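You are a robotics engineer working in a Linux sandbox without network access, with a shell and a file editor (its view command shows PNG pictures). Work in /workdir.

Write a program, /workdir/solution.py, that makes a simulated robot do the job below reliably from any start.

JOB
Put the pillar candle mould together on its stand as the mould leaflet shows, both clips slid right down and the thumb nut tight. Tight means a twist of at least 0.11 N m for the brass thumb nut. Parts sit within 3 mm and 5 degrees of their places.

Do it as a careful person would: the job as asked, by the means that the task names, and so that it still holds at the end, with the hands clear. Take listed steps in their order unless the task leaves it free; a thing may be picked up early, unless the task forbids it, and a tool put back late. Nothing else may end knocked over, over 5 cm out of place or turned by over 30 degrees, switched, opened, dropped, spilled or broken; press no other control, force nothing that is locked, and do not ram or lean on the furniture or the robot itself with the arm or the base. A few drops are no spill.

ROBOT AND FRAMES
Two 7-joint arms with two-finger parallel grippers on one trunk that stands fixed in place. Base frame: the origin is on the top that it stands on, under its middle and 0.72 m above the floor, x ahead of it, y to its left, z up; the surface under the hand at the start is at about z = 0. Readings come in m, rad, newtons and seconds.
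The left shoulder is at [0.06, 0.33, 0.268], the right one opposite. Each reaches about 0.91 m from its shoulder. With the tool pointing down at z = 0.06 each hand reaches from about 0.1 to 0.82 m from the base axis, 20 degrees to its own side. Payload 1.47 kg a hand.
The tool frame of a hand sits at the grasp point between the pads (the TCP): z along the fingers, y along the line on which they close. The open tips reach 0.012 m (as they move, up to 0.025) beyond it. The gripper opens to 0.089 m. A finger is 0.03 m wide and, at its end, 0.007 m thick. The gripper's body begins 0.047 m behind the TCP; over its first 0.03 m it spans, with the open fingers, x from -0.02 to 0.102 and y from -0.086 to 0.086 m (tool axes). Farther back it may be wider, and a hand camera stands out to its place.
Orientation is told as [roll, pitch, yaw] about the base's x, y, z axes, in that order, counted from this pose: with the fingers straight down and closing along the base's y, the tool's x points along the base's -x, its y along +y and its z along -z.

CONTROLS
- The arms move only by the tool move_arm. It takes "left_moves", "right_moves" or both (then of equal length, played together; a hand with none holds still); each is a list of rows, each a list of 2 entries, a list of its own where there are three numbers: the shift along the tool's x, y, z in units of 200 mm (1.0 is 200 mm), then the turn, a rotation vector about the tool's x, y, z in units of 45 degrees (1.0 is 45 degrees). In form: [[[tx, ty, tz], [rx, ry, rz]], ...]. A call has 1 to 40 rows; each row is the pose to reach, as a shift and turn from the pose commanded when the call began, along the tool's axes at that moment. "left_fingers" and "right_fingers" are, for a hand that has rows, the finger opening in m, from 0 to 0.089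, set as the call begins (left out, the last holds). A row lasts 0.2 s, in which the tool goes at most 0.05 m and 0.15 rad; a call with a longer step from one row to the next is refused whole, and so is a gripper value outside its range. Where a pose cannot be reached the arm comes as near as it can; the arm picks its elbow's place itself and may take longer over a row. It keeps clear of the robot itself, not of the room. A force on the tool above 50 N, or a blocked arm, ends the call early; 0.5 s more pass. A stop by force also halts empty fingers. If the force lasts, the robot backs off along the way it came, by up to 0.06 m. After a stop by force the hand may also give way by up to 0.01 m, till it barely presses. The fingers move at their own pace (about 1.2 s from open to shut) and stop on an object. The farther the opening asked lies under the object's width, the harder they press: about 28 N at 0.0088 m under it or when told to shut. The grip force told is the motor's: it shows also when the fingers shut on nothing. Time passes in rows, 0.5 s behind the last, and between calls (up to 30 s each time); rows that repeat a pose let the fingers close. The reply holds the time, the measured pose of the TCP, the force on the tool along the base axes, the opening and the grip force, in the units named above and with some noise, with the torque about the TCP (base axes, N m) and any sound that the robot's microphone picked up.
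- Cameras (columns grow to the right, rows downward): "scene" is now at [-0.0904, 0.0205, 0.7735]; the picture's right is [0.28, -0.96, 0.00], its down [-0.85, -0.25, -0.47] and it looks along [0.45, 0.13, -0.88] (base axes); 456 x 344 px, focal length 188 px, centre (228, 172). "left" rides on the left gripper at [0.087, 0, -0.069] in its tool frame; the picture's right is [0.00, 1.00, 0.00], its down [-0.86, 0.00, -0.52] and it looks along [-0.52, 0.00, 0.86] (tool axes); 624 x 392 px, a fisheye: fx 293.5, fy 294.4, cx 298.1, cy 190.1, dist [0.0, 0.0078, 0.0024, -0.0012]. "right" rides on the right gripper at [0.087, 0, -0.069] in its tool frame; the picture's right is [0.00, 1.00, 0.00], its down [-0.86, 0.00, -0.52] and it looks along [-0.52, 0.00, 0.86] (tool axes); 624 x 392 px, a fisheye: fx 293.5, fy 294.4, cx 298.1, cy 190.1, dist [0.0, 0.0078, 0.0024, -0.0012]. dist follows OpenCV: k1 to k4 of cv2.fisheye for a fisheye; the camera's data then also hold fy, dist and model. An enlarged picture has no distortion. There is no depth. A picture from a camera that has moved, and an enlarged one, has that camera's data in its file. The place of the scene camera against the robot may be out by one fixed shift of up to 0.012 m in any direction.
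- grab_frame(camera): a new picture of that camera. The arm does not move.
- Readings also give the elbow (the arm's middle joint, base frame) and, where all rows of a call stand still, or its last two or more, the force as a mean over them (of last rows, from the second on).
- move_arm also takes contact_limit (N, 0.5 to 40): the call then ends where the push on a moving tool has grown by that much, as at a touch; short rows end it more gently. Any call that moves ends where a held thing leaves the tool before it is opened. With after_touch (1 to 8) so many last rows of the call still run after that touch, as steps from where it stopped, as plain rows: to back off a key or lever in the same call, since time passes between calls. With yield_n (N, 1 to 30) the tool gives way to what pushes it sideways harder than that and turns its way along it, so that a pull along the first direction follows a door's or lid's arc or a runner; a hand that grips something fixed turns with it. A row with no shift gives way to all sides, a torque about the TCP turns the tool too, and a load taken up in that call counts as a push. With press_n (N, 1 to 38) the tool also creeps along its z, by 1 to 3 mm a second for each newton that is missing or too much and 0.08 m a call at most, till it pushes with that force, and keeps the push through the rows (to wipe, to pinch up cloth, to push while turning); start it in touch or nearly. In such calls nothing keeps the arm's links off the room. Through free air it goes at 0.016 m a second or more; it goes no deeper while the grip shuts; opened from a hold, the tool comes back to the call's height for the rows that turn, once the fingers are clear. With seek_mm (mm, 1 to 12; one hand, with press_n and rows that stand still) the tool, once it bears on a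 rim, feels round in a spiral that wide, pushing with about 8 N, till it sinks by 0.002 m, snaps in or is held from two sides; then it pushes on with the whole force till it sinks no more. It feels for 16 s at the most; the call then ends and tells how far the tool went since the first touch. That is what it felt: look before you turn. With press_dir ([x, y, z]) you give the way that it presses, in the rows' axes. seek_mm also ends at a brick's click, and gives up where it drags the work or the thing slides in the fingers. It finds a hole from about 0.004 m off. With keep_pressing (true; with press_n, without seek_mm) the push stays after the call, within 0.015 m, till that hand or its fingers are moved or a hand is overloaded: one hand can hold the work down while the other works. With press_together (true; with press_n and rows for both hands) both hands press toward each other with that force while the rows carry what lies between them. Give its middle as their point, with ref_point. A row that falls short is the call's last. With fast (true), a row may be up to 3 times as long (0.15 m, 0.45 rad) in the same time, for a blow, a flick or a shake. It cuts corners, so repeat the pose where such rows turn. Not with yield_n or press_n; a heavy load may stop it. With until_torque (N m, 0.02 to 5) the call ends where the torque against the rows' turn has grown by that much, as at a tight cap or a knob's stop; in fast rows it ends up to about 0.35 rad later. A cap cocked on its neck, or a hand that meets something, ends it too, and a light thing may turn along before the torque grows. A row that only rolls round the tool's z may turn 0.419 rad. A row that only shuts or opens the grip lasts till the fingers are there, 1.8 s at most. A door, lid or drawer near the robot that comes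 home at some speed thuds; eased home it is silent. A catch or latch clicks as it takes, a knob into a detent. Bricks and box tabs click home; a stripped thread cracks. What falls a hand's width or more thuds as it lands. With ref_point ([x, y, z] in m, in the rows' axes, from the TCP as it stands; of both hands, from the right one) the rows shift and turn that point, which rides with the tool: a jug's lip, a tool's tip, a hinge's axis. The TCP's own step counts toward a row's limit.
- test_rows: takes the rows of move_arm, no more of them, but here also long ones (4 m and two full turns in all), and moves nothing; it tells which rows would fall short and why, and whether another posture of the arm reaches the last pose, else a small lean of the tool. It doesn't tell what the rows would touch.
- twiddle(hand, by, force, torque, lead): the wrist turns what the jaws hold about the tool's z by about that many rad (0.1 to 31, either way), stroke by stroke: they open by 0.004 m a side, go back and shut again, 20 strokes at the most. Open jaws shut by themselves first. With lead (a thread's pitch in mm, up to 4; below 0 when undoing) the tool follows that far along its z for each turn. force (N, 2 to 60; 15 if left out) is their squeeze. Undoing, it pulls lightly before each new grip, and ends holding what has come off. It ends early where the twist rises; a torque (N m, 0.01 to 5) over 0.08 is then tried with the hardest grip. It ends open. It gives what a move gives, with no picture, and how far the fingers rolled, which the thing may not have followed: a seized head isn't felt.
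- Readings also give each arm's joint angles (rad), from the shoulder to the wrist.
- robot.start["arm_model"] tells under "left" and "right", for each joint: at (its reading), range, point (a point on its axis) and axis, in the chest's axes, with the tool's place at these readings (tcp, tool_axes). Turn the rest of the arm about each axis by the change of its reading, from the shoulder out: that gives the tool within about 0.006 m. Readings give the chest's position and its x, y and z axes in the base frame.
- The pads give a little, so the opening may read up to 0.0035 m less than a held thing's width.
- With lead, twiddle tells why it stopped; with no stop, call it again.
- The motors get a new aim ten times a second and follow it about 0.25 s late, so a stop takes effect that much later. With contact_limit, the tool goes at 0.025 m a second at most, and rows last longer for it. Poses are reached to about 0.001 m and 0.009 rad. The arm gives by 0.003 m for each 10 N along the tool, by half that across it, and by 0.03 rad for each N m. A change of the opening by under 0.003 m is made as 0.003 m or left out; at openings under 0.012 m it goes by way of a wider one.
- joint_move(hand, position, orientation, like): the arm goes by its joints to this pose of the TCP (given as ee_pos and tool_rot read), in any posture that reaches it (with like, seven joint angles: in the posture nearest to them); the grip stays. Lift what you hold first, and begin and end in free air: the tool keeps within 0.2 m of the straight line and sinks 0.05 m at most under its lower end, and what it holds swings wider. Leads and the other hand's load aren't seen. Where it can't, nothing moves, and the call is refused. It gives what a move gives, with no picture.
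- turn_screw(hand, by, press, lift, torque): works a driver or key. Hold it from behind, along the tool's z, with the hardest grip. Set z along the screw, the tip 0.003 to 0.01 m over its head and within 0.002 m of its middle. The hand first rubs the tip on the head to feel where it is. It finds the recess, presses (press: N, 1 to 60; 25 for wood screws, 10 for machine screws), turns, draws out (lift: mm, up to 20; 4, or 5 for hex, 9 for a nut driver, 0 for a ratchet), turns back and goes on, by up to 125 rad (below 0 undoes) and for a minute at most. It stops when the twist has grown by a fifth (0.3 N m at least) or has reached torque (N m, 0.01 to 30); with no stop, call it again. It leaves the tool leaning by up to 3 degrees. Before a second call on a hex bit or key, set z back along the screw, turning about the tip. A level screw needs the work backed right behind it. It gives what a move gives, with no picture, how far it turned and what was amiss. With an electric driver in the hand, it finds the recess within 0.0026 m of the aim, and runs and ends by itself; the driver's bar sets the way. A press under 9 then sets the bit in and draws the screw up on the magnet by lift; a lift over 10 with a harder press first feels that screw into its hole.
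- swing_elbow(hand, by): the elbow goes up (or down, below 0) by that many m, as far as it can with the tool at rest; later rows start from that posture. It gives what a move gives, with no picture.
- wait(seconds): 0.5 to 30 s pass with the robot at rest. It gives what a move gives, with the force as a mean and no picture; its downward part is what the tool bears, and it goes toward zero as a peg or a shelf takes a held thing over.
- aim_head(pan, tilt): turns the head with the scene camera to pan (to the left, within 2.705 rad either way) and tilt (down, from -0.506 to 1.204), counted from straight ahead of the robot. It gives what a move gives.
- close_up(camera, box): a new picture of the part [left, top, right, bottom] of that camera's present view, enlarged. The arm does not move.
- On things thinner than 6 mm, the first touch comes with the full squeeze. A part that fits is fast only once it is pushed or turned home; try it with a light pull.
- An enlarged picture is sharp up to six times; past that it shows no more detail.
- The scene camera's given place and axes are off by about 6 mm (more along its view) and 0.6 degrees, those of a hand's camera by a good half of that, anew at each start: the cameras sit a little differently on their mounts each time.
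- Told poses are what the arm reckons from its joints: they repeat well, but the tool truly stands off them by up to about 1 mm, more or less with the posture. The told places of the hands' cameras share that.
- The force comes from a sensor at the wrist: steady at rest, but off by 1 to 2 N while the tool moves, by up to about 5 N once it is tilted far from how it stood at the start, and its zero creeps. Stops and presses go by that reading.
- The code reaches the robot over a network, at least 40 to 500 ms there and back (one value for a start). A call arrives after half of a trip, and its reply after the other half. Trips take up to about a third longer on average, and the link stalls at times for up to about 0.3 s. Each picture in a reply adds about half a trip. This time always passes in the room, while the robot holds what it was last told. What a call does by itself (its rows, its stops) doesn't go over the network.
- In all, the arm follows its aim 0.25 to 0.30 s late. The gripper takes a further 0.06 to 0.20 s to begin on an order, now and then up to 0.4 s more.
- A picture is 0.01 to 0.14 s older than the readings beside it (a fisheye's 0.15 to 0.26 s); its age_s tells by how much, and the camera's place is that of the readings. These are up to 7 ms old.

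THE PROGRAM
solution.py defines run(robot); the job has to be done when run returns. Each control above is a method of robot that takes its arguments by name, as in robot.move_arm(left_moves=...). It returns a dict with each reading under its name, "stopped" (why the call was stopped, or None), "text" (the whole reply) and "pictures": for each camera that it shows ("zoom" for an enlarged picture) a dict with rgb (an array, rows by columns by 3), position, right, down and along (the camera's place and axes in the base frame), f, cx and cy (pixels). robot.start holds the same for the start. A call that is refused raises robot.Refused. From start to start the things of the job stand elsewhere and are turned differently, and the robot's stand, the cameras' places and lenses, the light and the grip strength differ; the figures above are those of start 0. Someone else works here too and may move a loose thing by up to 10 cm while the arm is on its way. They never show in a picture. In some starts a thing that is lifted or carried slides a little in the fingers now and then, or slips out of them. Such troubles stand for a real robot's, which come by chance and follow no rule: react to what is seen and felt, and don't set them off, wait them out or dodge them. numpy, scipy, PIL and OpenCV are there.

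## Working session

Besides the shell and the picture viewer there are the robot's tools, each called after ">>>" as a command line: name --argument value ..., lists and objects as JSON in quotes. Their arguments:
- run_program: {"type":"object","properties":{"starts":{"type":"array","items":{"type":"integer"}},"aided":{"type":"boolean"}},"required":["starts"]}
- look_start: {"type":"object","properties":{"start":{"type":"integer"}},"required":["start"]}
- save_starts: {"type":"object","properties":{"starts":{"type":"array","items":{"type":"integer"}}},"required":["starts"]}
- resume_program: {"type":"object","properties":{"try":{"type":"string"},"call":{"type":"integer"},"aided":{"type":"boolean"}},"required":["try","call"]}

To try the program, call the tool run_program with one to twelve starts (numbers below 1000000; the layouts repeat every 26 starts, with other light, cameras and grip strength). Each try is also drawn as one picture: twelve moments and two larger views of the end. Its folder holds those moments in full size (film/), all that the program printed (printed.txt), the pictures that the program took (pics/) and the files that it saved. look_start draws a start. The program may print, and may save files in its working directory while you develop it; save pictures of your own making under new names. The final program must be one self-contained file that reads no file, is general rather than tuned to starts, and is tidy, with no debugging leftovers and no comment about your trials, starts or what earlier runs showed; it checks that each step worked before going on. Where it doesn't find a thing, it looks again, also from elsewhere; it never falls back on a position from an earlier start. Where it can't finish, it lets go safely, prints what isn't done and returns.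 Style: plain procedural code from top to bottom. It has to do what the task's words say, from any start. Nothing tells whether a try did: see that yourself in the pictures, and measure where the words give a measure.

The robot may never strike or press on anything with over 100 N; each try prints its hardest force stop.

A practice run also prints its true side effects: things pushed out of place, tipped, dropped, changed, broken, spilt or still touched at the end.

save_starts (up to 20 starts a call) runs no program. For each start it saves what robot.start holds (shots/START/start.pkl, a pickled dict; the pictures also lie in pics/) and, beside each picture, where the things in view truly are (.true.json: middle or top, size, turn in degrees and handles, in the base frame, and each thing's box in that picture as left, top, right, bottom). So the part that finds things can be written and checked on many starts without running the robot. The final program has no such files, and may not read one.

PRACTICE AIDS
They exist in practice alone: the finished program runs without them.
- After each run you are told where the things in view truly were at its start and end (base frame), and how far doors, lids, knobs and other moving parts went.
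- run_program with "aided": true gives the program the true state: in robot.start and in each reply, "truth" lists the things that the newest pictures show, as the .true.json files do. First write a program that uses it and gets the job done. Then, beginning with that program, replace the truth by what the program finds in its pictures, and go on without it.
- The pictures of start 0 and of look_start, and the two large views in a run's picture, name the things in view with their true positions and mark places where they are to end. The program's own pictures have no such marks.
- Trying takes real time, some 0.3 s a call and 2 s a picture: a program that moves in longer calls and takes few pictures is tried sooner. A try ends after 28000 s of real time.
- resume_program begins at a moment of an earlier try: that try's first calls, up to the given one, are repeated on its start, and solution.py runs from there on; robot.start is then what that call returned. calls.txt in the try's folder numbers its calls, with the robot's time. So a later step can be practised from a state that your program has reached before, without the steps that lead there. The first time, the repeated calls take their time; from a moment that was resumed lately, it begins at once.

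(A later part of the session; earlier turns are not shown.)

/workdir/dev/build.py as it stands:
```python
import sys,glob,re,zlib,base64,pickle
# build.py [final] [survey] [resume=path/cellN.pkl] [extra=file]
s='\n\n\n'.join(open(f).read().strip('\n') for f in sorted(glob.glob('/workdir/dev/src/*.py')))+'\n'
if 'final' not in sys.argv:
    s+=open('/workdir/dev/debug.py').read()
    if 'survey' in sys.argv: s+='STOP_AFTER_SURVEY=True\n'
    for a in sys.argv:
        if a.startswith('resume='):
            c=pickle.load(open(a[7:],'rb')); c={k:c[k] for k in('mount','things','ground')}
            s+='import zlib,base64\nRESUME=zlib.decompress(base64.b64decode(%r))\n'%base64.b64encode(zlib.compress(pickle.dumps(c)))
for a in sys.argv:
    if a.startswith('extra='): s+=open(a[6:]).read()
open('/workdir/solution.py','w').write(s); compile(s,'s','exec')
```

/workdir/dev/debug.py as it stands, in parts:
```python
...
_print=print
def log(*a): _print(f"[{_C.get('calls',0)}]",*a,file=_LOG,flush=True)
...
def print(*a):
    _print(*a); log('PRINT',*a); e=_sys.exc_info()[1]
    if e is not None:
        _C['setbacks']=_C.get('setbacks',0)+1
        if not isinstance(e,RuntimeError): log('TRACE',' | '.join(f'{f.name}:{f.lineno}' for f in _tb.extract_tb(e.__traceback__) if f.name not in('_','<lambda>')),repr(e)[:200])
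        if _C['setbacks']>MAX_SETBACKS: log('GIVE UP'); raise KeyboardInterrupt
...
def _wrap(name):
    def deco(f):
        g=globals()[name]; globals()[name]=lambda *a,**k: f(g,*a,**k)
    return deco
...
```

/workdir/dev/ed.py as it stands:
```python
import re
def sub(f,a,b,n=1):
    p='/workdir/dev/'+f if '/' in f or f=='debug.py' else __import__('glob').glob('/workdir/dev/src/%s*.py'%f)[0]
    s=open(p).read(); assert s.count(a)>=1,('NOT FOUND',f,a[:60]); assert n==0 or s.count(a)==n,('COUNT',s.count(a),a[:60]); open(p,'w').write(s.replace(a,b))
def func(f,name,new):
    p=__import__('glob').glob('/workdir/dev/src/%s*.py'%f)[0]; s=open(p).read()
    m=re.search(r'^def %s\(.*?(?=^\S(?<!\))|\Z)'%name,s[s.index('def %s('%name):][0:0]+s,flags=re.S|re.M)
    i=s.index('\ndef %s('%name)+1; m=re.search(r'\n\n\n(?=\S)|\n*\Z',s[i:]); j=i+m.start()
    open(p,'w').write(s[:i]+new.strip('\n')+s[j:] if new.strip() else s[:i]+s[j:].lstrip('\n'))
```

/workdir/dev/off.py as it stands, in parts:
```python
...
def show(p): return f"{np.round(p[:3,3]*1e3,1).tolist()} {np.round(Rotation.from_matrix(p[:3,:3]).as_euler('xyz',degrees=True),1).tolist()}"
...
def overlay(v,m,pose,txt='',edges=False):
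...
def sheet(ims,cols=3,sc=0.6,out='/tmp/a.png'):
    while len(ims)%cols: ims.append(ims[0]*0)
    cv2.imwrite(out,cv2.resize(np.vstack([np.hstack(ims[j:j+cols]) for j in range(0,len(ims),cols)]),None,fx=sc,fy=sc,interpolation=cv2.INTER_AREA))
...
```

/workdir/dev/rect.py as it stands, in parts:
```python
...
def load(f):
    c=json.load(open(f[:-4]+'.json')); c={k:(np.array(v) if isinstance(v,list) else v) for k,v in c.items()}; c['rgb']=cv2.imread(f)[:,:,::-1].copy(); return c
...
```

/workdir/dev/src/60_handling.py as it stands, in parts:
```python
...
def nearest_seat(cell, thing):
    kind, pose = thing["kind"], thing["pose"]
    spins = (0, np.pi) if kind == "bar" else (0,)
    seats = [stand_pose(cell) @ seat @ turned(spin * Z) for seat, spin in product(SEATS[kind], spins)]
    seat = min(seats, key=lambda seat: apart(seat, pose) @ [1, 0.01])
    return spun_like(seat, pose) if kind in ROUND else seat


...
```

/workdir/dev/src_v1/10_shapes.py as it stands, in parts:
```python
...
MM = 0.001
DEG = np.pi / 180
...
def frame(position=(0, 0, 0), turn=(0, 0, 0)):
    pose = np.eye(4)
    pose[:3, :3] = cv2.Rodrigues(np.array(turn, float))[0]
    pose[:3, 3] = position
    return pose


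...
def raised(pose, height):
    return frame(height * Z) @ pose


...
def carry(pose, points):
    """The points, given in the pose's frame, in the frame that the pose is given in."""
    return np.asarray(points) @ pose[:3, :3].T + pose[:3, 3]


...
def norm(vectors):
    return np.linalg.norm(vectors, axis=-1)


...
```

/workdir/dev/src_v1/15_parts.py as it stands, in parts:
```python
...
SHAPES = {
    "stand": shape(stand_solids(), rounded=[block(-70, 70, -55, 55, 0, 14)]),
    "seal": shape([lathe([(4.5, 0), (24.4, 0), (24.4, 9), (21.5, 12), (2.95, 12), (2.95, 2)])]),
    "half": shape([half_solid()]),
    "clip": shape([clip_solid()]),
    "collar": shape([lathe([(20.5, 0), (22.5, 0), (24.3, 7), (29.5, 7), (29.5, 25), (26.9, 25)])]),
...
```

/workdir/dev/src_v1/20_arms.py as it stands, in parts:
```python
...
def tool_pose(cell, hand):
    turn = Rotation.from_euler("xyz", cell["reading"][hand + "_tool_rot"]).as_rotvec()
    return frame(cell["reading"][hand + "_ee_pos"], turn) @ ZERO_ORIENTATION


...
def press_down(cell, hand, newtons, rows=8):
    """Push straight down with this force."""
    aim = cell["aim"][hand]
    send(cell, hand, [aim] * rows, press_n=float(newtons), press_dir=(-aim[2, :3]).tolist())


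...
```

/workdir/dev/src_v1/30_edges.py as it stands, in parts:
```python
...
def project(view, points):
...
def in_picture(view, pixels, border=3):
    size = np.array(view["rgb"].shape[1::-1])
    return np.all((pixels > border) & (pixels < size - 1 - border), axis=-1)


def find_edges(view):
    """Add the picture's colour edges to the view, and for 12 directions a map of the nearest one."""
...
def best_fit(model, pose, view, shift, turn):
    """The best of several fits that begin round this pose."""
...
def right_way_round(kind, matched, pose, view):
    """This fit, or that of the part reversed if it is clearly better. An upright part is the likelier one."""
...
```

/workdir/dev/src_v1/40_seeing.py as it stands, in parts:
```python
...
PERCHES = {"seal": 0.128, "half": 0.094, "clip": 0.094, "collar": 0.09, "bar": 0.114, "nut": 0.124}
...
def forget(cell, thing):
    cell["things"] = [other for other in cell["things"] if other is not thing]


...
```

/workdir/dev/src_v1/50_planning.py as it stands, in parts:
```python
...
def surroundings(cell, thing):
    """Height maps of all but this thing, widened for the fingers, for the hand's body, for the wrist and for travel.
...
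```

View /workdir/dev/a.png

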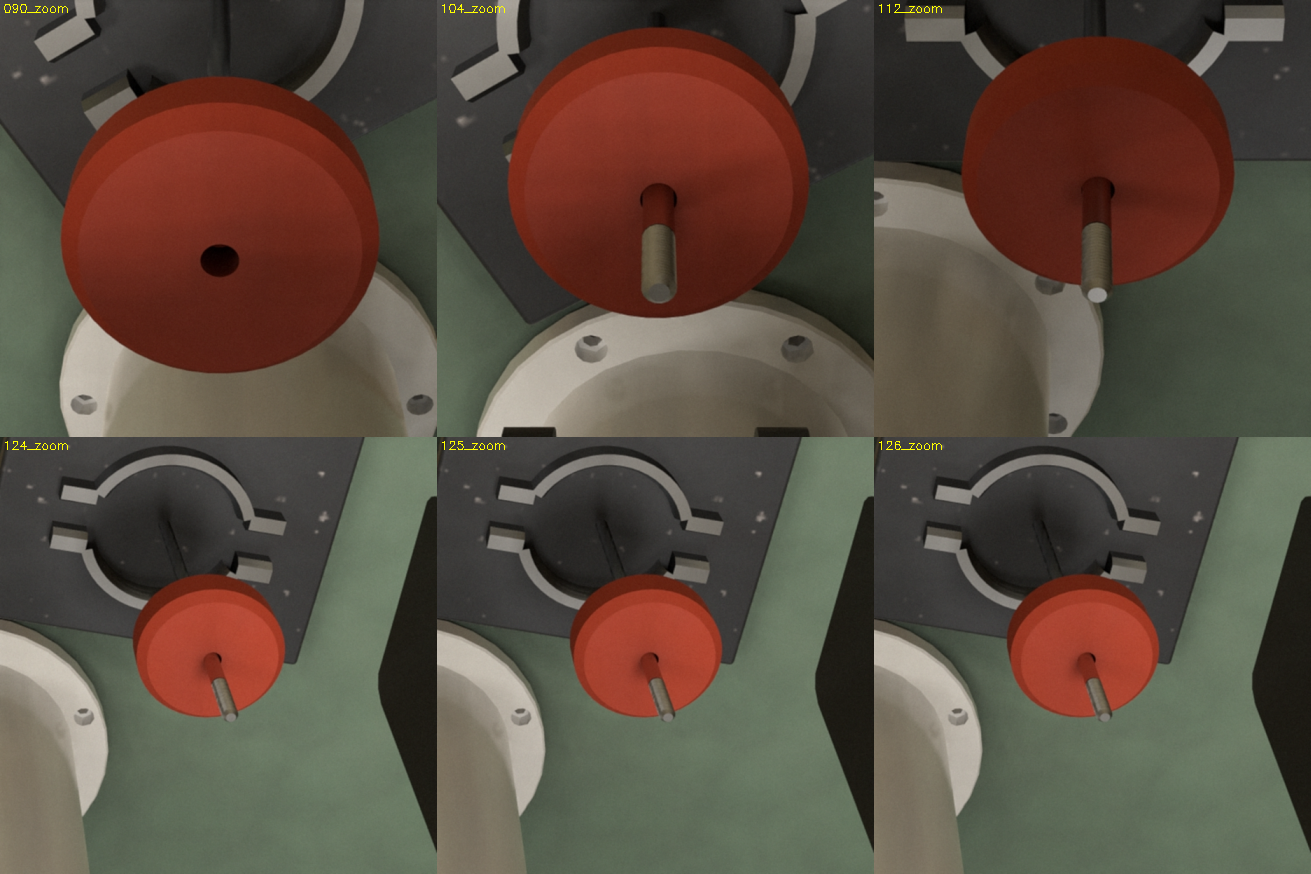

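>>> run_program --starts '[827353]'

```text
start 827353: the program ran to its end; ended at 925 s after 417 calls; force stops 0; side effects: none; picture: runs/063_start827353/film.png
truly, at the start (base frame, m): red rubber seal middle [0.275, -0.184, 0.012], turned 173.0 degrees; blue mould clip middle [0.25, -0.635, 0.041], turned -80.0 degrees; mould half middle [0.262, -0.048, 0.046], turned 0.0 degrees; blue mould clip middle [0.239, -0.571, 0.041], turned -80.0 degrees; yellow pouring collar middle [0.14, -0.093, 0.019], turned -126.0 degrees; centring bar middle [0.124, -0.684, 0.011], turned -58.0 degrees; brass thumb nut middle [0.18, -0.703, 0.012], turned 10.0 degrees; mould shell board middle [0.197, -0.084, 0.003], turned -95.0 degrees; drilled craft stick middle [0.27, 0.148, 0.015], turned -90.0 degrees; mould clip board middle [0.201, -0.643, 0.012], turned -80.0 degrees; drilled craft stick middle [0.27, 0.196, 0.015], turned -90.0 degrees; stick board middle [0.27, 0.22, 0.007], turned -90.0 degrees; drilled craft stick middle [0.27, 0.244, 0.015], turned -90.0 degrees; sticky-footed wick middle [0.15, 0.151, 0.037], turned 0.0 degrees
truly, at the end (base frame, m): red rubber seal middle [0.186, -0.39, 0.02], turned 119.0 degrees; mould half middle [0.199, -0.39, 0.054], turned -89.0 degrees; blue mould clip middle [0.184, -0.352, 0.057], turned 90.0 degrees; mould half middle [0.171, -0.39, 0.054], turned 91.0 degrees; blue mould clip middle [0.185, -0.428, 0.057], turned -90.0 degrees; yellow pouring collar middle [0.185, -0.39, 0.099], turned 122.0 degrees; centring bar middle [0.185, -0.39, 0.117], turned 90.0 degrees; brass thumb nut middle [0.185, -0.39, 0.128], turned 53.0 degrees; drilled craft stick middle [0.27, 0.292, 0.015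], turned -90.0 degrees; mould stand middle [0.185, -0.39, 0.066], turned -90.0 degrees; pouring board middle [0.2, 0.5, 0.009], turned -90.0 degrees; drilled craft stick middle [0.27, 0.244, 0.015], turned -90.0 degrees; sticky-footed wick middle [0.15, 0.289, 0.037], turned 0.0 degrees; stick board middle [0.27, 0.22, 0.007], turned -90.0 degrees; drilled craft stick middle [0.27, 0.196, 0.015], turned -90.0 degrees; sticky-footed wick middle [0.15, 0.243, 0.037], turned 0.0 degrees
Setback: a part slipped out of the fingers on the way.
The mould is assembled and the nut is tight.
```

```bash
cd /workdir && cp dev/final_v2.py solution.py; awk '/ADVANCE seal/,/ADVANCE half/' runs/063_start827353/log.txt | cut -c1-200; grep mount runs/063_start827353/log.txt; cat dev/off.py; cat runs/062_start827353/pics/112_zoom.json; sed -n '/^def box_triangles/,/^def find_edges/p' dev/final_v2.py; sed -n '/^def thinned/,/^def stand_solids/p;/^def telltale/,/^def points_of/p' dev/final_v2.py
```

```text
[51] ADVANCE seal t=83.2 real=81
[53] fitting_plan seal [273.9, -182.7, 6.5] [3.9, 13.6, 10.5] 3.5s right w 49 grip [-7.0, -1.9, 25.5] [180.0, 5.0, 15.0] goal [185.0, -390.2, 128.5] [0.0, 0.0, -45.0] tilts [19, 5]
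[53]   pick_up
[55]     m014 half  0.89 d=2.0mm 0.3deg [262.2, -62.7, 6.0] [0.3, 0.1, 0.4] sure 25 
[56]     m015 collar  0.96 d=1.1mm 0.2deg [140.6, -93.9, 5.9] [0.1, -0.1, -7.9]  
[57]     m016 seal  0.92 d=1.2mm 0.1deg [273.7, -183.8, 5.9] [3.9, 13.7, 10.5]  
[60]     m017 seal  0.91 d=0.4mm 0.2deg [273.6, -183.7, 5.6] [3.8, 13.5, 10.5]  
[63]     m018 seal held 0.88 d=1.2mm 1.4deg [274.2, -183.8, 35.1] [3.4, 11.9, 10.4]  
[63]   fit_on
[65]     m019 seal held 0.85 d=0.8mm 0.4deg [184.7, -389.8, 143.7] [-0.0, 0.1, -45.0]  
[66]     sight [-0.1, 0.2, -0.4]
[66]   lower_into
[70]       move right [179.4, -387.1, 154.8] err [0.4, -0.0, 0.4] F [-2.5, 1.6, 7.1] open 0.0474 {'press_n': 7.633333333333333} elbow 0.40
[71]       move right [179.3, -387.0, 154.8] err [-0.1, 0.1, 0.0] F [2.6, -1.3, 1.9] open 0.0466 {} elbow 0.40
[74]     m020 seal  0.91 d=0.4mm 0.2deg [185.7, -390.4, 128.2] [0.1, -0.3, -45.0]  
[76] ADVANCE seal t=125.9 real=128
[76]   push_down
[81]       move right [185.5, -391.2, 153.6] err [0.5, -1.5, 7.6] F [-3.8, 1.8, 14.2] open 0.0159 {'contact_limit': 40} elbow 0.35
[82]       move right [185.5, -391.1, 146.6] err [-0.6, 0.4, -2.7] F [-3.8, 2.0, 13.2] open 0.0159 {'press_n': 24.2} elbow 0.35
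[83]       move right [183.7, -388.6, 203.0] err [-1.3, 1.6, -3.0] F [0.4, 0.4, -0.4] open 0.0159 {} elbow 0.37
[84]     m021 seal  0.94 d=1.1mm 0.3deg [185.4, -390.3, 108.6] [-0.1, -0.2, -45.0]  
[86] ADVANCE seal t=146.3 real=147
[86]   push_down
[91]       move right [189.6, -390.7, 60.0] err [1.5, -0.6, 3.5] F [-0.8, 0.3, 13.2] open 0.0163 {'contact_limit': 40} elbow 0.57
[92]       move right [189.8, -390.7, 54.3] err [1.7, -0.6, -2.2] F [-2.8, -0.5, 22.5] open 0.0163 {'press_n': 23.2} elbow 0.57
[94]     m022 seal  0.98 d=0.5mm 0.0deg [185.5, -390.2, 14.3] [-0.0, -0.0, -45.0]  
[96] ADVANCE half t=177.7 real=181
[20]   mount [-1.3, -0.4, -0.2] [0.2, -0.2, 0.0] stand [185.0, -390.2, 0.0] [0.0, 0.0, 90.0]
import glob,pickle,time
exec('\n\n'.join(open(f).read() for f in sorted(glob.glob('/workdir/dev/src/*.py'))))
np.set_printoptions(suppress=True,linewidth=200,precision=2)
def show(p): return f"{np.round(p[:3,3]*1e3,1).tolist()} {np.round(Rotation.from_matrix(p[:3,:3]).as_euler('xyz',degrees=True),1).tolist()}"
class Fake:
    class Refused(Exception): pass
    def test_rows(s,**k): return dict(text='ok')
def loadcell(p):
    c=pickle.load(open(p if p[0]=='/' else '/workdir/runs/'+p,'rb')); r=Fake(); r.start=c.pop('start'); g=new_ground(); g.update({k:np.float32(x) for k,x in c['ground'].items()})
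    g['wall']=np.max(g['spots'][(g['bench']>g['board']).sum(1)>30,0,0]); c.setdefault('last_fitted',None); c.setdefault('last_hand','right')
    c.setdefault('failures',[]); c.update(robot=r,held=None,ground=g); return c
def loadview(p):
    d=pickle.load(open('/workdir/runs/'+p,'rb')); find_edges(d[0]); return d
def showplan(p):
    if not p: return print('NONE')
    print(p['hand'],'w',round(p['width']*1e3),'grip',show(p['grip']),'goal',show(p['goal']),'tilts',[round(angle_between(-Z,(e@p['grip'])[:3,2])/DEG) for e in (p['thing']['pose'],p['goal'])])
def crop(c,t,r=90,out='/tmp/r.png',h=None):
    h=relief(c) if h is None else h; i,j=map_index(h,points_of(t,'middle')); im=cv2.applyColorMap(np.uint8(np.sqrt(np.clip(h[i-r:i+r,j-r:j+r],0,.28)/.28)*255),cv2.COLORMAP_TURBO)[::-1,::-1]
    cv2.imwrite(out,cv2.resize(im,(624,624),interpolation=cv2.INTER_NEAREST))
def overlay(v,m,pose,txt='',edges=False):
    im=v['rgb'][:,:,::-1].copy()
    if edges:
        q=np.rint(v['edge_points'][1:]).astype(int).clip(0,np.array(im.shape[1::-1])-1); im[q[:,1],q[:,0]]=(255,0,255)
    p,r=outline(m,pose,v)
    if len(p):
        idx,px,n=edge_index(v,carry(pose,p),r@pose[:3,:3].T)
        for q,g in zip(px,v['gaps'][idx]): cv2.circle(im,tuple(int(x*16) for x in q),26,(0,255,0) if g<2.1 else (0,0,255),-1,cv2.LINE_AA,4)
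    cv2.putText(im,txt,(4,30),0,0.7,(255,255,0),2); return cv2.copyMakeBorder(im,0,624-im.shape[0],0,624-im.shape[1],0) if max(im.shape[:2])<=624 else cv2.resize(im,(624,624))
def sheet(ims,cols=3,sc=0.6,out='/tmp/a.png'):
    while len(ims)%cols: ims.append(ims[0]*0)
    cv2.imwrite(out,cv2.resize(np.vstack([np.hstack(ims[j:j+cols]) for j in range(0,len(ims),cols)]),None,fx=sc,fy=sc,interpolation=cv2.INTER_AREA))
def redo(names,edges=False):
    ims=[]
    for n in names:
        v,k,a=loadview(n.replace('_','_start')+'.pkl'); t=time.time(); r=search(k,v,*a); print(n,k,'%.2f'%r[0],show(r[1]),'spread %.0f %.1fs'%(a[2]*1e3,time.time()-t)); ims.append(overlay(v,SHAPES[k],r[1],n+' %.2f'%r[0],edges))
    return ims
def set_fingers(*a): pass
def why(c,t,hand,goal=None,wsel=None):
    maps=surroundings(c,t); G,W,C,F=grips_for(t['kind']); E=(t['pose'] if goal is None else goal)@G; S=strain(c,hand,E); out=[]
    for k in np.flatnonzero(np.isfinite(S)):
        if wsel and not wsel(G[k],W[k]): continue
        f,b=hand_points(W[k],open_gap(W[k])); q=carry(E[k],np.vstack([f,b])); r=norm(q[:,:2]-shoulder(c,hand)[:2])-np.where(q[:,2]<.095,.086,.073)
        e=min(headroom(widen1(maps),E[k],f)-.8*MM,headroom(maps['w6'],E[k],b)-2.8*MM)
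        out.append((min(r.min(),0)+min(e,0),round(r.min()*1e3,1),round(e*1e3,1),round(W[k]*1e3),show(G[k]),round(C[k],1),round(S[k],1)))
    for o in sorted(out,key=lambda o:(-o[0],o[5]+o[6]))[:8]: print('  base %s room %s w%s %s cost %s strain %s'%o[1:])
def widen1(m):
    if 'w1' not in m: m['w1']=widened(m['exact'],1); m['w6']=widened(m['exact'],6)
    return m['w1']
{"position": [0.3119, -0.3902, 0.2834], "right": [0.001, -1.0, 0.0018], "down": [-0.8548, 0.0001, 0.5189], "along": [-0.5189, -0.002, -0.8548], "f": 1777.0, "cx": 306.3, "cy": 143.2, "age_s": 0.197}def box_triangles(boxes):
    return np.vstack([vertices[faces] for vertices, faces in (block(*box.T.ravel() / MM) for box in boxes)])


def view_from(cell, hand, picture):
    """A picture with its camera's corrected pose, and the hand's own outline as a screen before it."""
    axes = np.array([picture["right"], picture["down"], picture["along"]]).T
    told = frame(picture["position"], Rotation.from_matrix(axes).as_rotvec())
    tool = tool_pose(cell, hand)
    boxes = hand_boxes(opening(cell, hand))[:13] + np.array([[-1], [1]]) * MM
    return dict(rgb=picture["rgb"], told=told, pose=told @ cell["mount"][hand],
                focal=np.array([picture["f"], picture.get("fy", picture["f"])]),
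                centre=np.array([picture["cx"], picture["cy"]]) - 0.5,
                fisheye=picture.get("model") == "fisheye", dist=np.array(picture.get("dist", [0])),
                screens=carry(tool, box_triangles(boxes)))


def wide_view(cell, hand):
    return view_from(cell, hand, cell["robot"].grab_frame(camera=hand)["pictures"][hand])


def present_view(cell, hand):
    """How the camera stands now, without taking a picture."""
    view = view_from(cell, hand, cell["lens"][hand])
    return dict(view, pose=tool_pose(cell, hand) @ cell["camera"][hand] @ cell["mount"][hand])


def close_view(cell, hand, points, margin=8 * MM):
    """An enlarged picture of these points, with its edges."""
    wide = present_view(cell, hand)
    pixels = np.clip(project(wide, points), 0, wide["rgb"].shape[1::-1])
    half = np.ptp(pixels, axis=0) / 2 + margin / pixel_size(wide, points.mean(0))
    half = np.maximum(half, 50 * half / half.max())
    middle = (pixels.min(0) + pixels.max(0)) / 2
    box = np.clip([middle - half, middle + half], 0, wide["rgb"].shape[1::-1])
    reply = cell["robot"].close_up(camera=hand, box=box.astype(int).ravel().tolist())
    view = view_from(cell, hand, reply["pictures"]["zoom"])
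    find_edges(view)
    return view


def new_cell(robot):
    """All that the program knows about the robot and the bench."""
    cell = dict(robot=robot, aim={}, mount={hand: np.eye(4) for hand in HANDS}, camera={}, lens={},
                things=[], held=None, focus=None, failures=[], ready=False, ground=new_ground(),
                last_hand="right", last_fitted=None)
    note(cell, robot.start)
    for hand in HANDS:
        cell["lens"][hand] = robot.start["pictures"][hand]
        cell["camera"][hand] = inverse(tool_pose(cell, hand)) @ view_from(cell, hand, cell["lens"][hand])["told"]
        cell["things"].append(new_thing("arm base", frame(shoulder(cell, hand) * [1, 1, 0])))
    return cell


# ---------------------------------------------------------------- measuring a part by its edges

def project(view, points):
    local = (points - view["pose"][:3, 3]) @ view["pose"][:3, :3]
    if view["fisheye"]:
        off_axis = np.maximum(norm(local[..., :2]), 1e-9)
        angle = np.arctan2(off_axis, local[..., 2])
        scale = angle * (1 + angle ** 2 * np.polyval(view["dist"][::-1], angle ** 2)) / off_axis
    else:
        scale = 1 / np.maximum(local[..., 2], 0.01)
    return local[..., :2] * scale[..., None] * view["focal"] + view["centre"]


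def sample(image, pixels):
    flat = np.float32(pixels).reshape(-1, 2)
    rows = -(-len(flat) // 1000)
    grid = np.resize(flat, (rows, 1000, 2))
    values = cv2.remap(image, grid, None, cv2.INTER_LINEAR, borderMode=cv2.BORDER_REPLICATE)
    return values.reshape(-1, *image.shape[2:])[:len(flat)].reshape(*pixels.shape[:-1], *image.shape[2:])


def in_picture(view, pixels, border=3):
    size = np.array(view["rgb"].shape[1::-1])
    return np.all((pixels > border) & (pixels < size - 1 - border), axis=-1)


def find_edges(view):
def thinned(points, spacing):
    return points[np.unique(np.rint(points / spacing) @ [1, 1e3, 1e6], return_index=True)[1]]


def shape(solids, rounded=(), spacing=2.5 * MM):
    """A part's surface, and points along its edges with their direction and both face normals."""
    samples, chance = [], np.random.default_rng(0)
    for vertices, faces in solids:
        corners = vertices[faces]
        normals = unit(np.cross(corners[:, 1] - corners[:, 0], corners[:, 2] - corners[:, 0]))
        owner = {(f[k], f[(k + 1) % 3]): n for f, n in zip(faces, normals) for k in range(3)}
        for (a, b), normal in owner.items():
            edge = vertices[b] - vertices[a]
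            if a < b and abs(normal @ owner[b, a]) < 0.9995 and norm(edge) > chance.uniform(0.1 * MM, 0.6 * spacing):
                count = max(1, round(norm(edge) / spacing))
                samples += [(vertices[a] + edge * (k + 0.5) / count, unit(edge), normal, owner[b, a])
                            for k in range(count)]
    points, runs, left, right = np.array(samples).transpose(1, 0, 2)
    triangles = np.vstack([vertices[faces] for vertices, faces in [*solids, *rounded]])
    surface = thinned(skin(triangles), MM)
    return dict(points=points, runs=runs, normals=(left, right), sharp=(left * right).sum(1) < 0.9,
                middle=(points.min(0) + points.max(0)) / 2, triangles=triangles, surface=surface,
                sparse=thinned(surface, 3 * MM), corners=thinned(triangles.reshape(-1, 3), MM))


def stand_solids():
def telltale(solid, flip):
    """A finely sampled shape with only those edges that tell a part from the same part upside down."""
    model = shape([solid], spacing=0.6 * MM)
    differs = cKDTree(carry(flip, model["points"])).query(model["points"])[0] > 0.8 * MM
    model.update({key: model[key][differs] for key in ("points", "runs", "sharp")},
                 normals=[normal[differs] for normal in model["normals"]])
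    return model


def squashed(model, axis, share):
    squash = np.eye(3) - share * np.outer(axis, axis)
    return dict(model, points=model["points"] @ squash, triangles=model["triangles"] @ squash)


BAR = drilled(76, 16, [(2.95, 10), (2.95, 1.4), (4.35, 0)])
SHAPES = {
    "stand": shape(stand_solids(), rounded=[block(-70, 70, -55, 55, 0, 14)]),
    "seal": shape([lathe([(4.5, 0), (24.4, 0), (24.4, 9), (21.5, 12), (2.95, 12), (2.95, 2)])]),
    "half": shape([half_solid()]),
    "clip": shape([clip_solid()]),
    "collar": shape([lathe([(20.5, 0), (22.5, 0), (24.3, 7), (29.5, 7), (29.5, 25), (26.9, 25)])]),
    "bar": shape([BAR]),
    "nut": shape([lathe([(2.8, 0), (12, 0), (13, 1), (13, 11), (12, 12), (2.8, 12)], 32)]),
    "socket": shape([drilled(40, 40, [(13, 18), (12, 17), (12, 0)])]),
    "arm base": shape([lathe([(0.01, 0), (64, 0), (64, 9), (48, 9), (48, 200), (0.01, 200)], 16)]),
}
ROUND = ("seal", "collar", "nut")

# The half turns that leave a part looking the same, or nearly so.
FLIPS = {"half": frame((0, 0, 0.08), np.pi * Y), "bar": frame((0, 0, 0.01), np.pi * X),
         "clip": frame((0, 0, 0.07), np.pi * X), "nut": frame((0, 0, 0.012), np.pi * X)}
TELLTALES = {"half": telltale(half_solid(), FLIPS["half"]), "bar": telltale(BAR, FLIPS["bar"])}

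# The half turns that leave a part's outline much the same, though not its inner edges.
REVERSALS = {"seal": frame((0, 0, 0.009), np.pi * X), "clip": turned(np.pi * Z),
             "collar": frame((0, 0, 0.032), np.pi * X)}

# The ways in which a thing can rest, as quarter turns from upright.
RESTS = {"stand": [0 * X], "seal": [0 * X, X, 2 * X], "half": [0 * X, -X, X], "clip": [0 * X, X, Y, -Y],
         "collar": [0 * X, X, 2 * X], "bar": [0 * X, X], "nut": [0 * X, X]}

# Where the parts belong, in the stand's frame and in the leaflet's order.
SEATS = {
    "seal": [frame((0, 0, 0.014))],
    "half": [turned(a * Z) @ frame((0, 0, 0.014)) for a in (0, np.pi)],
    "clip": [turned(a * Z) @ frame((0.0378, 0, 0.022)) for a in (0, np.pi)],
    "collar": [frame((0, 0, 0.087))],
    "bar": [frame((0, 0, 0.112))],
    "nut": [frame((0, 0, 0.122))],
}
ROD_TIP = 0.132


def resting(kind, quarters):
    """The pose of a thing that rests in this way with its middle over the origin."""
    pose = turned(quarters * np.pi / 2)
    middle = carry(pose, SHAPES[kind]["middle"])
    return frame((-middle[0], -middle[1], -carry(pose, SHAPES[kind]["corners"])[:, 2].min())) @ pose


def slant(kind, pose):
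    """How far a part is from upright. A clip and the nut are the same either way up."""
    angle = angle_between(Z, pose[:3, 2])
    return min(angle, np.pi - angle) if kind in ("clip", "nut") else angle


def points_of(thing, which="sparse"):
```

```bash
cd /workdir && cat > dev/t_seal.py <<'EOF'
exec(open('/workdir/dev/off.py').read())
import json
mount=frame(np.array([-1.3,-0.4,-0.2])*MM,np.array([0.2,-0.2,0])*DEG)
stand=frame((0.185,-0.3902,0),90*DEG*Z); true=frame((0.1853,-0.3902,0.092))
def pic(f):
    j=json.load(open(f[:-3]+'json')); rgb=cv2.imread(f)[:,:,::-1].copy()
    told=frame(j['position'],Rotation.from_matrix(np.array([j['right'],j['down'],j['along']]).T).as_rotvec())
    v=dict(rgb=rgb,pose=told@mount,focal=np.array([j['f']]*2),centre=np.array([j['cx'],j['cy']])-.5,fisheye=False,dist=np.zeros(1),screens=carry(stand,SHAPES['stand']['triangles']))
    find_edges(v); return v
if __name__=='__main__':
    ims=[]
    for f in sorted(glob.glob('/workdir/runs/062_start827353/pics/*_zoom.png')):
        n=int(f.split('/')[-1][:3])
        if n<104: continue
        v=pic(f)
        if in_picture(v,project(v,carry(true,SHAPES['seal']['points']))).mean()<0.6: continue
        m,p=best_fit(SHAPES['seal'],true,v,3*MM,3*DEG); m2,p2=right_way_round('seal',m,p,v)
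        print(n,'%.2f %.2f'%(m,m2),show(p2),'dist %.2f'%norm(v['pose'][:3,3]-true[:3,3]))
        if n in(104,112,124): ims.append(overlay(v,SHAPES['seal'],p2,'%d %.2f'%(n,m2),True))
    sheet(ims,3,0.7,'/workdir/dev/a.png')
EOF
python3 dev/t_seal.py | head -70
```

```text
104 0.93 0.93 [185.6, -390.3, 91.6] [0.1, -0.4, 1.5] dist 0.20
112 0.74 0.74 [185.3, -390.3, 91.1] [0.1, -0.2, -0.9] dist 0.23
124 0.96 0.96 [186.2, -389.9, 91.6] [0.1, -0.2, 0.5] dist 0.40
125 0.95 0.95 [186.2, -389.9, 91.6] [0.1, -0.2, -0.1] dist 0.40
126 0.95 0.95 [186.1, -389.9, 91.6] [0.1, -0.2, -0.2] dist 0.40
135 0.97 0.97 [185.9, -390.5, 91.3] [0.3, -0.4, 0.6] dist 0.38
136 0.96 0.96 [185.9, -390.5, 91.3] [0.3, -0.4, 0.1] dist 0.38
137 0.96 0.96 [185.8, -390.5, 91.2] [0.3, -0.3, 0.1] dist 0.38
154 0.89 0.89 [185.9, -389.8, 91.2] [0.1, -0.3, -2.6] dist 0.40
155 0.89 0.89 [185.8, -389.8, 91.2] [0.1, -0.3, -3.1] dist 0.40
156 0.89 0.89 [185.8, -389.8, 91.2] [0.0, -0.3, 1.6] dist 0.40
160 0.97 0.97 [186.1, -390.2, 91.6] [0.2, -0.4, -1.9] dist 0.36
161 0.97 0.97 [186.1, -390.2, 91.6] [0.4, -0.4, -2.3] dist 0.36
162 0.96 0.96 [186.1, -390.2, 91.5] [0.2, -0.4, -0.6] dist 0.36
167 0.96 0.96 [185.6, -390.6, 91.4] [0.2, -0.3, 0.3] dist 0.39
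168 0.95 0.95 [185.6, -390.7, 91.4] [0.2, -0.3, 0.9] dist 0.39
169 0.96 0.96 [185.6, -390.7, 91.4] [0.2, -0.3, 0.7] dist 0.39
218 0.95 0.95 [186.2, -390.0, 91.6] [0.1, -0.2, 0.1] dist 0.40
219 0.95 0.95 [186.2, -390.0, 91.7] [0.1, -0.2, 0.0] dist 0.40
246 0.96 0.96 [186.0, -390.1, 91.4] [0.1, -0.3, 0.3] dist 0.40
247 0.95 0.95 [186.1, -390.2, 91.5] [0.1, -0.3, 0.5] dist 0.40
274 0.95 0.95 [186.0, -390.0, 91.3] [0.1, -0.3, 0.2] dist 0.40
275 0.95 0.95 [186.0, -390.0, 91.2] [0.1, -0.2, 0.2] dist 0.40
276 0.95 0.95 [186.1, -390.0, 91.3] [0.1, -0.3, 0.6] dist 0.40
284 0.96 0.96 [185.7, -390.5, 91.8] [0.3, -0.4, 1.0] dist 0.38
285 0.96 0.96 [185.7, -390.6, 91.8] [0.3, -0.4, 0.4] dist 0.38
286 0.96 0.96 [185.7, -390.6, 91.8] [0.3, -0.4, 0.0] dist 0.38
303 0.94 0.94 [186.0, -389.9, 91.4] [0.1, -0.3, 1.5] dist 0.40
304 0.95 0.95 [186.0, -389.9, 91.2] [0.1, -0.2, 1.1] dist 0.40
305 0.95 0.95 [186.0, -389.9, 91.3] [0.1, -0.3, 1.0] dist 0.40
309 0.97 0.97 [186.0, -389.9, 91.7] [0.2, -0.4, -2.3] dist 0.36
310 0.97 0.97 [185.9, -389.9, 91.7] [0.3, -0.5, -0.4] dist 0.36
311 0.96 0.96 [185.9, -389.9, 91.7] [0.3, -0.4, -0.2] dist 0.36
315 0.96 0.96 [185.6, -390.6, 91.3] [0.2, -0.3, 1.8] dist 0.39
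316 0.96 0.96 [185.6, -390.5, 91.2] [0.2, -0.3, 1.3] dist 0.39
317 0.96 0.96 [185.6, -390.6, 91.2] [0.2, -0.3, 1.4] dist 0.39
365 0.95 0.95 [186.2, -389.9, 91.3] [0.1, -0.3, 0.0] dist 0.41
366 0.95 0.95 [186.2, -389.9, 91.3] [0.1, -0.2, 0.3] dist 0.41
367 0.95 0.95 [186.1, -389.9, 91.3] [0.1, -0.2, 0.3] dist 0.41
375 0.97 0.97 [186.0, -390.8, 91.4] [0.2, -0.5, 0.7] dist 0.38
376 0.97 0.97 [186.0, -390.8, 91.3] [0.3, -0.4, -0.1] dist 0.38
377 0.97 0.97 [186.1, -390.8, 91.4] [0.3, -0.5, 0.5] dist 0.38
393 0.89 0.89 [185.6, -389.9, 91.0] [0.1, -0.3, 1.1] dist 0.40
394 0.89 0.89 [185.6, -390.0, 90.9] [0.0, -0.3, 1.1] dist 0.40
395 0.89 0.89 [185.6, -389.9, 91.0] [0.1, -0.3, 1.5] dist 0.40
399 0.96 0.96 [186.2, -390.2, 91.6] [0.3, -0.5, -1.7] dist 0.36
400 0.96 0.96 [186.1, -390.2, 91.6] [0.2, -0.4, -1.6] dist 0.36
401 0.97 0.97 [186.2, -390.2, 91.7] [0.3, -0.4, -1.5] dist 0.36
405 0.97 0.97 [185.5, -390.6, 91.3] [0.2, -0.3, 2.0] dist 0.39
406 0.96 0.96 [185.5, -390.6, 91.2] [0.2, -0.3, 1.0] dist 0.39
407 0.95 0.95 [185.5, -390.6, 91.3] [0.2, -0.3, 1.7] dist 0.39
454 0.94 0.94 [186.2, -389.9, 91.3] [0.1, -0.2, -0.0] dist 0.40
455 0.95 0.95 [186.2, -389.8, 91.5] [0.1, -0.2, -0.2] dist 0.41
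482 0.94 0.94 [186.1, -389.9, 91.5] [0.1, -0.3, -0.4] dist 0.41
483 0.95 0.95 [186.1, -389.9, 91.5] [0.1, -0.3, -0.2] dist 0.41
```

View /workdir/dev/a.png

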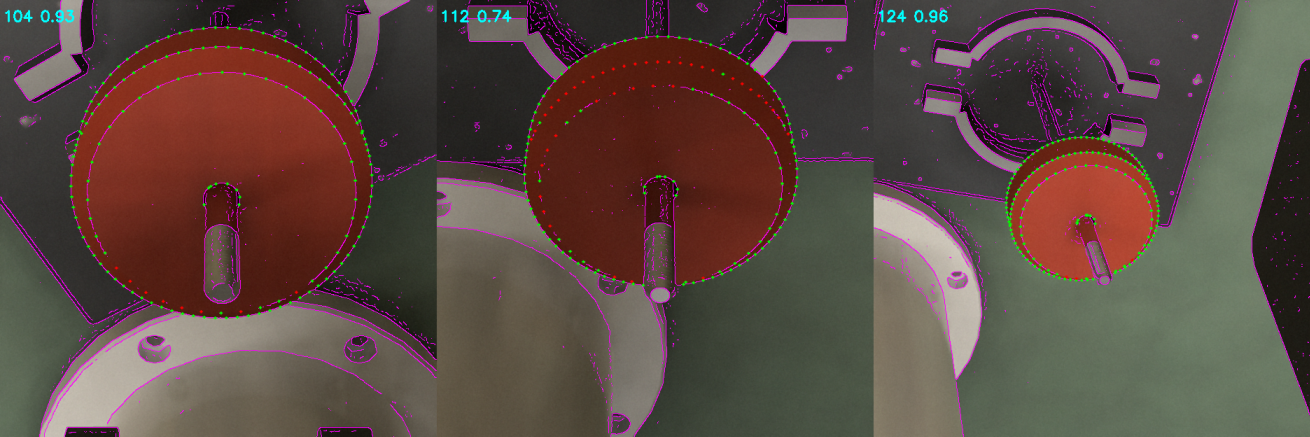

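```bash
cd /workdir && cp -r dev/src dev/src_v2 && python3 - <<'EOF'
import sys; sys.path.insert(0,'dev')
from ed import sub, func
sub('40','''PERCHES = {"seal": 0.128, "half": 0.094, "clip": 0.094, "collar": 0.09, "bar": 0.114, "nut": 0.124}''',
'''PERCHES = {"seal": [0.128, 0.09, 0.055], "half": [0.094], "clip": [0.094, 0.055], "collar": [0.09], "bar": [0.114],
           "nut": [0.124]}''')
sub('40','''    """The heights at which a thing on this ray may rest: perched on the mould, on the stand's plate, on the bench."""''',
'''    """The heights at which a thing on this ray may rest: on the mould or rod, on the stand's plate, on the bench."""''')
sub('40','''for height, extent in ((PERCHES[kind], [0.045, 0.035]), (0.018, [0.07, 0.055])):''',
'''for height, extent in [(perch, [0.045, 0.035]) for perch in PERCHES[kind]] + [(0.018, [0.07, 0.055])]:''')
sub('60','''    kind, end, maps = thing["kind"], nearest_seat(cell, thing), surroundings(cell, thing)
    gap, top, aside, yaws, tilts, least, most = 0.016,''','''    kind, seat, maps = thing["kind"], nearest_seat(cell, thing), surroundings(cell, thing)
    end, gap, top, aside, yaws, tilts, least, most = seat, 0.016,''')
sub('60','''end, tilts = raised(end, 0.094), (0,)''','''end, tilts = raised(seat, 0.094), (0,)''')
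sub('60','''    thing.update(pose=raised(end, max(0, tool_pose(cell, hand)[2, 3] - goal[2, 3])), doubted=True, looks=0)''',
'''    short = max(tool_pose(cell, hand)[2, 3] - goal[2, 3], seat[2, 3] - end[2, 3])
    thing.update(pose=raised(end, short), doubted=True, looks=0)''')
EOF
cat > dev/x_over.py <<'EOF'


# test: make the first push of the seal overshoot; on odd calls also forget the seal, so that it must be searched for
_over = {}
@_wrap('move')
def _(g, cell, hand, w, *a, **k):
    r = g(cell, hand, w, *a, **k)
    if k.get('contact_limit') == 40 and not _over:
        _over['by'] = 0.016 + 0.025 * np.random.default_rng(int(cell['reading']['time_s'] * 10)).random()
        press_down(cell, hand, 30, 4)
        g(cell, hand, [raised(w[0], -_over['by'])], length=0.003, contact_limit=39)
        log('OVERSHOOT', _over['by'])
    return r
@_wrap('push_down')
def _(g, cell, thing):
    g(cell, thing)
    if 'forgot' not in _over:
        _print('after overshoot: doubted', thing['doubted'], show(thing['pose']))
        _over['forgot'] = 1; forget(cell, thing)
@_wrap('next_kind')
def _(g, cell):
    return 'seal' if g(cell) == 'seal' else None
EOF
python3 dev/build.py extra=dev/x_over.py
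```

```text
(no output)
```

>>> run_program --starts '[827353,43625,552036]' --aided true

```text
start 827353: the program ran to its end; ended at 196 s after 108 calls; force stops 0; side effects: none; picture: runs/064_start827353/film.png
truly, at the start (base frame, m): red rubber seal middle [0.275, -0.184, 0.012], turned 173.0 degrees; blue mould clip middle [0.25, -0.635, 0.041], turned -80.0 degrees; mould half middle [0.262, -0.048, 0.046], turned 0.0 degrees; blue mould clip middle [0.239, -0.571, 0.041], turned -80.0 degrees; yellow pouring collar middle [0.14, -0.093, 0.019], turned -126.0 degrees; centring bar middle [0.124, -0.684, 0.011], turned -58.0 degrees; brass thumb nut middle [0.18, -0.703, 0.012], turned 10.0 degrees; mould shell board middle [0.197, -0.084, 0.003], turned -95.0 degrees; drilled craft stick middle [0.27, 0.148, 0.015], turned -90.0 degrees; mould clip board middle [0.201, -0.643, 0.012], turned -80.0 degrees; drilled craft stick middle [0.27, 0.196, 0.015], turned -90.0 degrees; stick board middle [0.27, 0.22, 0.007], turned -90.0 degrees; drilled craft stick middle [0.27, 0.244, 0.015], turned -90.0 degrees; sticky-footed wick middle [0.15, 0.151, 0.037], turned 0.0 degrees
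truly, at the end (base frame, m): red rubber seal middle [0.186, -0.39, 0.02], turned 127.0 degrees; mould half middle [0.121, 0.004, 0.046], turned 69.0 degrees; blue mould clip middle [0.25, -0.635, 0.041], turned -80.0 degrees; mould half middle [0.262, -0.048, 0.046], turned 0.0 degrees; blue mould clip middle [0.239, -0.571, 0.041], turned -80.0 degrees; centring bar middle [0.124, -0.684, 0.011], turned -58.0 degrees; brass thumb nut middle [0.18, -0.703, 0.012], turned 10.0 degrees; drilled craft stick middle [0.27, 0.292, 0.015], turned -90.0 degrees; mould stand middle [0.185, -0.39, 0.066], turned -90.0 degrees; pouring board middle [0.2, 0.5, 0.009], turned -90.0 degrees; drilled craft stick middle [0.27, 0.244, 0.015], turned -90.0 degrees; sticky-footed wick middle [0.15, 0.289, 0.037], turned 0.0 degrees; stick board middle [0.27, 0.22, 0.007], turned -90.0 degrees; drilled craft stick middle [0.27, 0.196, 0.015], turned -90.0 degrees; sticky-footed wick middle [0.15, 0.243, 0.037], turned 0.0 degrees; mould leaflet middle [0.494, -0.681, 0.133], turned -88.0 degrees
after overshoot: doubted False [185.7, -390.1, 75.6] [-0.1, -0.3, -44.9]
Not done: these parts are not fitted: half, clip, collar, bar, nut.

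start 43625: the program ran to its end; ended at 292 s after 116 calls; force stops 0; side effects: none; picture: runs/064_start43625/film.png
truly, at the start (base frame, m): red rubber seal middle [0.296, 0.254, 0.012], turned -1.0 degrees; mould half middle [0.234, 0.39, 0.046], turned 5.0 degrees; blue mould clip middle [0.31, -0.235, 0.041], turned -86.0 degrees; mould half middle [0.392, 0.387, 0.014], turned 65.0 degrees; blue mould clip middle [0.305, -0.17, 0.041], turned -86.0 degrees; yellow pouring collar middle [0.171, 0.233, 0.019], turned 166.0 degrees; centring bar middle [0.258, -0.191, 0.011], turned 88.0 degrees; brass thumb nut middle [0.22, -0.368, 0.006], turned 102.0 degrees; mould leaflet middle [0.508, -0.326, 0.133], turned -86.0 degrees; mould stand middle [0.235, -0.04, 0.066], turned -90.0 degrees; mould clip board middle [0.26, -0.239, 0.012], turned -86.0 degrees; mould shell board middle [0.252, 0.315, 0.003], turned -91.0 degrees
truly, at the end (base frame, m): red rubber seal middle [0.235, -0.04, 0.02], turned -37.0 degrees; mould half middle [0.234, 0.39, 0.046], turned 5.0 degrees; blue mould clip middle [0.31, -0.235, 0.041], turned -86.0 degrees; mould half middle [0.392, 0.387, 0.014], turned 65.0 degrees; blue mould clip middle [0.305, -0.17, 0.041], turned -86.0 degrees; yellow pouring collar middle [0.171, 0.233, 0.019], turned 166.0 degrees; centring bar middle [0.258, -0.191, 0.011], turned 88.0 degrees; brass thumb nut middle [0.22, -0.368, 0.006], turned 102.0 degrees; drilled craft stick middle [0.32, 0.498, 0.015], turned -90.0 degrees; mould leaflet middle [0.508, -0.326, 0.133], turned -86.0 degrees; sticky-footed wick middle [0.2, 0.501, 0.037], turned 0.0 degrees; drilled craft stick middle [0.32, 0.546, 0.015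], turned -90.0 degrees; mould shell board middle [0.252, 0.315, 0.003], turned -91.0 degrees; sticky-footed wick middle [0.2, 0.547, 0.037], turned 0.0 degrees; stick board middle [0.32, 0.57, 0.007], turned -90.0 degrees; drilled craft stick middle [0.32, 0.594, 0.015], turned -90.0 degrees
after overshoot: doubted False [235.0, -39.3, 87.5] [0.2, 0.1, -44.9]
Not done: these parts are not fitted: half, clip, collar, bar, nut.

start 552036: the program ran to its end; ended at 231 s after 114 calls; force stops 0; side effects: none; picture: runs/064_start552036/film.png
truly, at the start (base frame, m): red rubber seal middle [0.376, 0.163, 0.012], turned -36.0 degrees; mould half middle [0.278, 0.266, 0.046], turned 34.0 degrees; blue mould clip middle [0.35, -0.299, 0.041], turned -95.0 degrees; mould half middle [0.384, 0.273, 0.046], turned 47.0 degrees; blue mould clip middle [0.356, -0.235, 0.041], turned -95.0 degrees; yellow pouring collar middle [0.237, 0.167, 0.017], turned -129.0 degrees; centring bar middle [0.364, -0.384, 0.011], turned 75.0 degrees; brass thumb nut middle [0.218, -0.334, 0.012], turned -171.0 degrees; mould leaflet middle [0.62, -0.364, 0.133], turned -93.0 degrees; mould stand middle [0.285, -0.09, 0.066], turned -90.0 degrees; mould clip board middle [0.3, -0.295, 0.012], turned -95.0 degrees; mould shell board middle [0.323, 0.254, 0.003], turned -85.0 degrees
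truly, at the end (base frame, m): red rubber seal middle [0.285, -0.09, 0.02], turned -75.0 degrees; mould half middle [0.278, 0.266, 0.046], turned 34.0 degrees; blue mould clip middle [0.35, -0.299, 0.041], turned -95.0 degrees; mould half middle [0.385, 0.273, 0.046], turned 47.0 degrees; blue mould clip middle [0.356, -0.235, 0.041], turned -95.0 degrees; yellow pouring collar middle [0.237, 0.167, 0.017], turned -129.0 degrees; centring bar middle [0.364, -0.384, 0.011], turned 75.0 degrees; brass thumb nut middle [0.218, -0.334, 0.012], turned -171.0 degrees; sticky-footed wick middle [0.25, 0.451, 0.037], turned 0.0 degrees; drilled craft stick middle [0.37, 0.448, 0.015], turned -90.0 degrees; sticky-footed wick middle [0.25, 0.497, 0.037], turned 0.0 degrees; drilled craft stick middle [0.37, 0.496, 0.015], turned -90.0 degrees; sticky-footed wick middle [0.25, 0.543, 0.037], turned 0.0 degrees; drilled craft stick middle [0.37, 0.544, 0.015], turned -90.0 degrees; stick board middle [0.37, 0.52, 0.007], turned -90.0 degrees; wick plate middle [0.25, 0.52, 0.002], turned -90.0 degrees
after overshoot: doubted False [285.5, -90.1, 90.6] [-0.3, 0.0, -30.2]
Not done: these parts are not fitted: half, clip, collar, bar, nut.
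```

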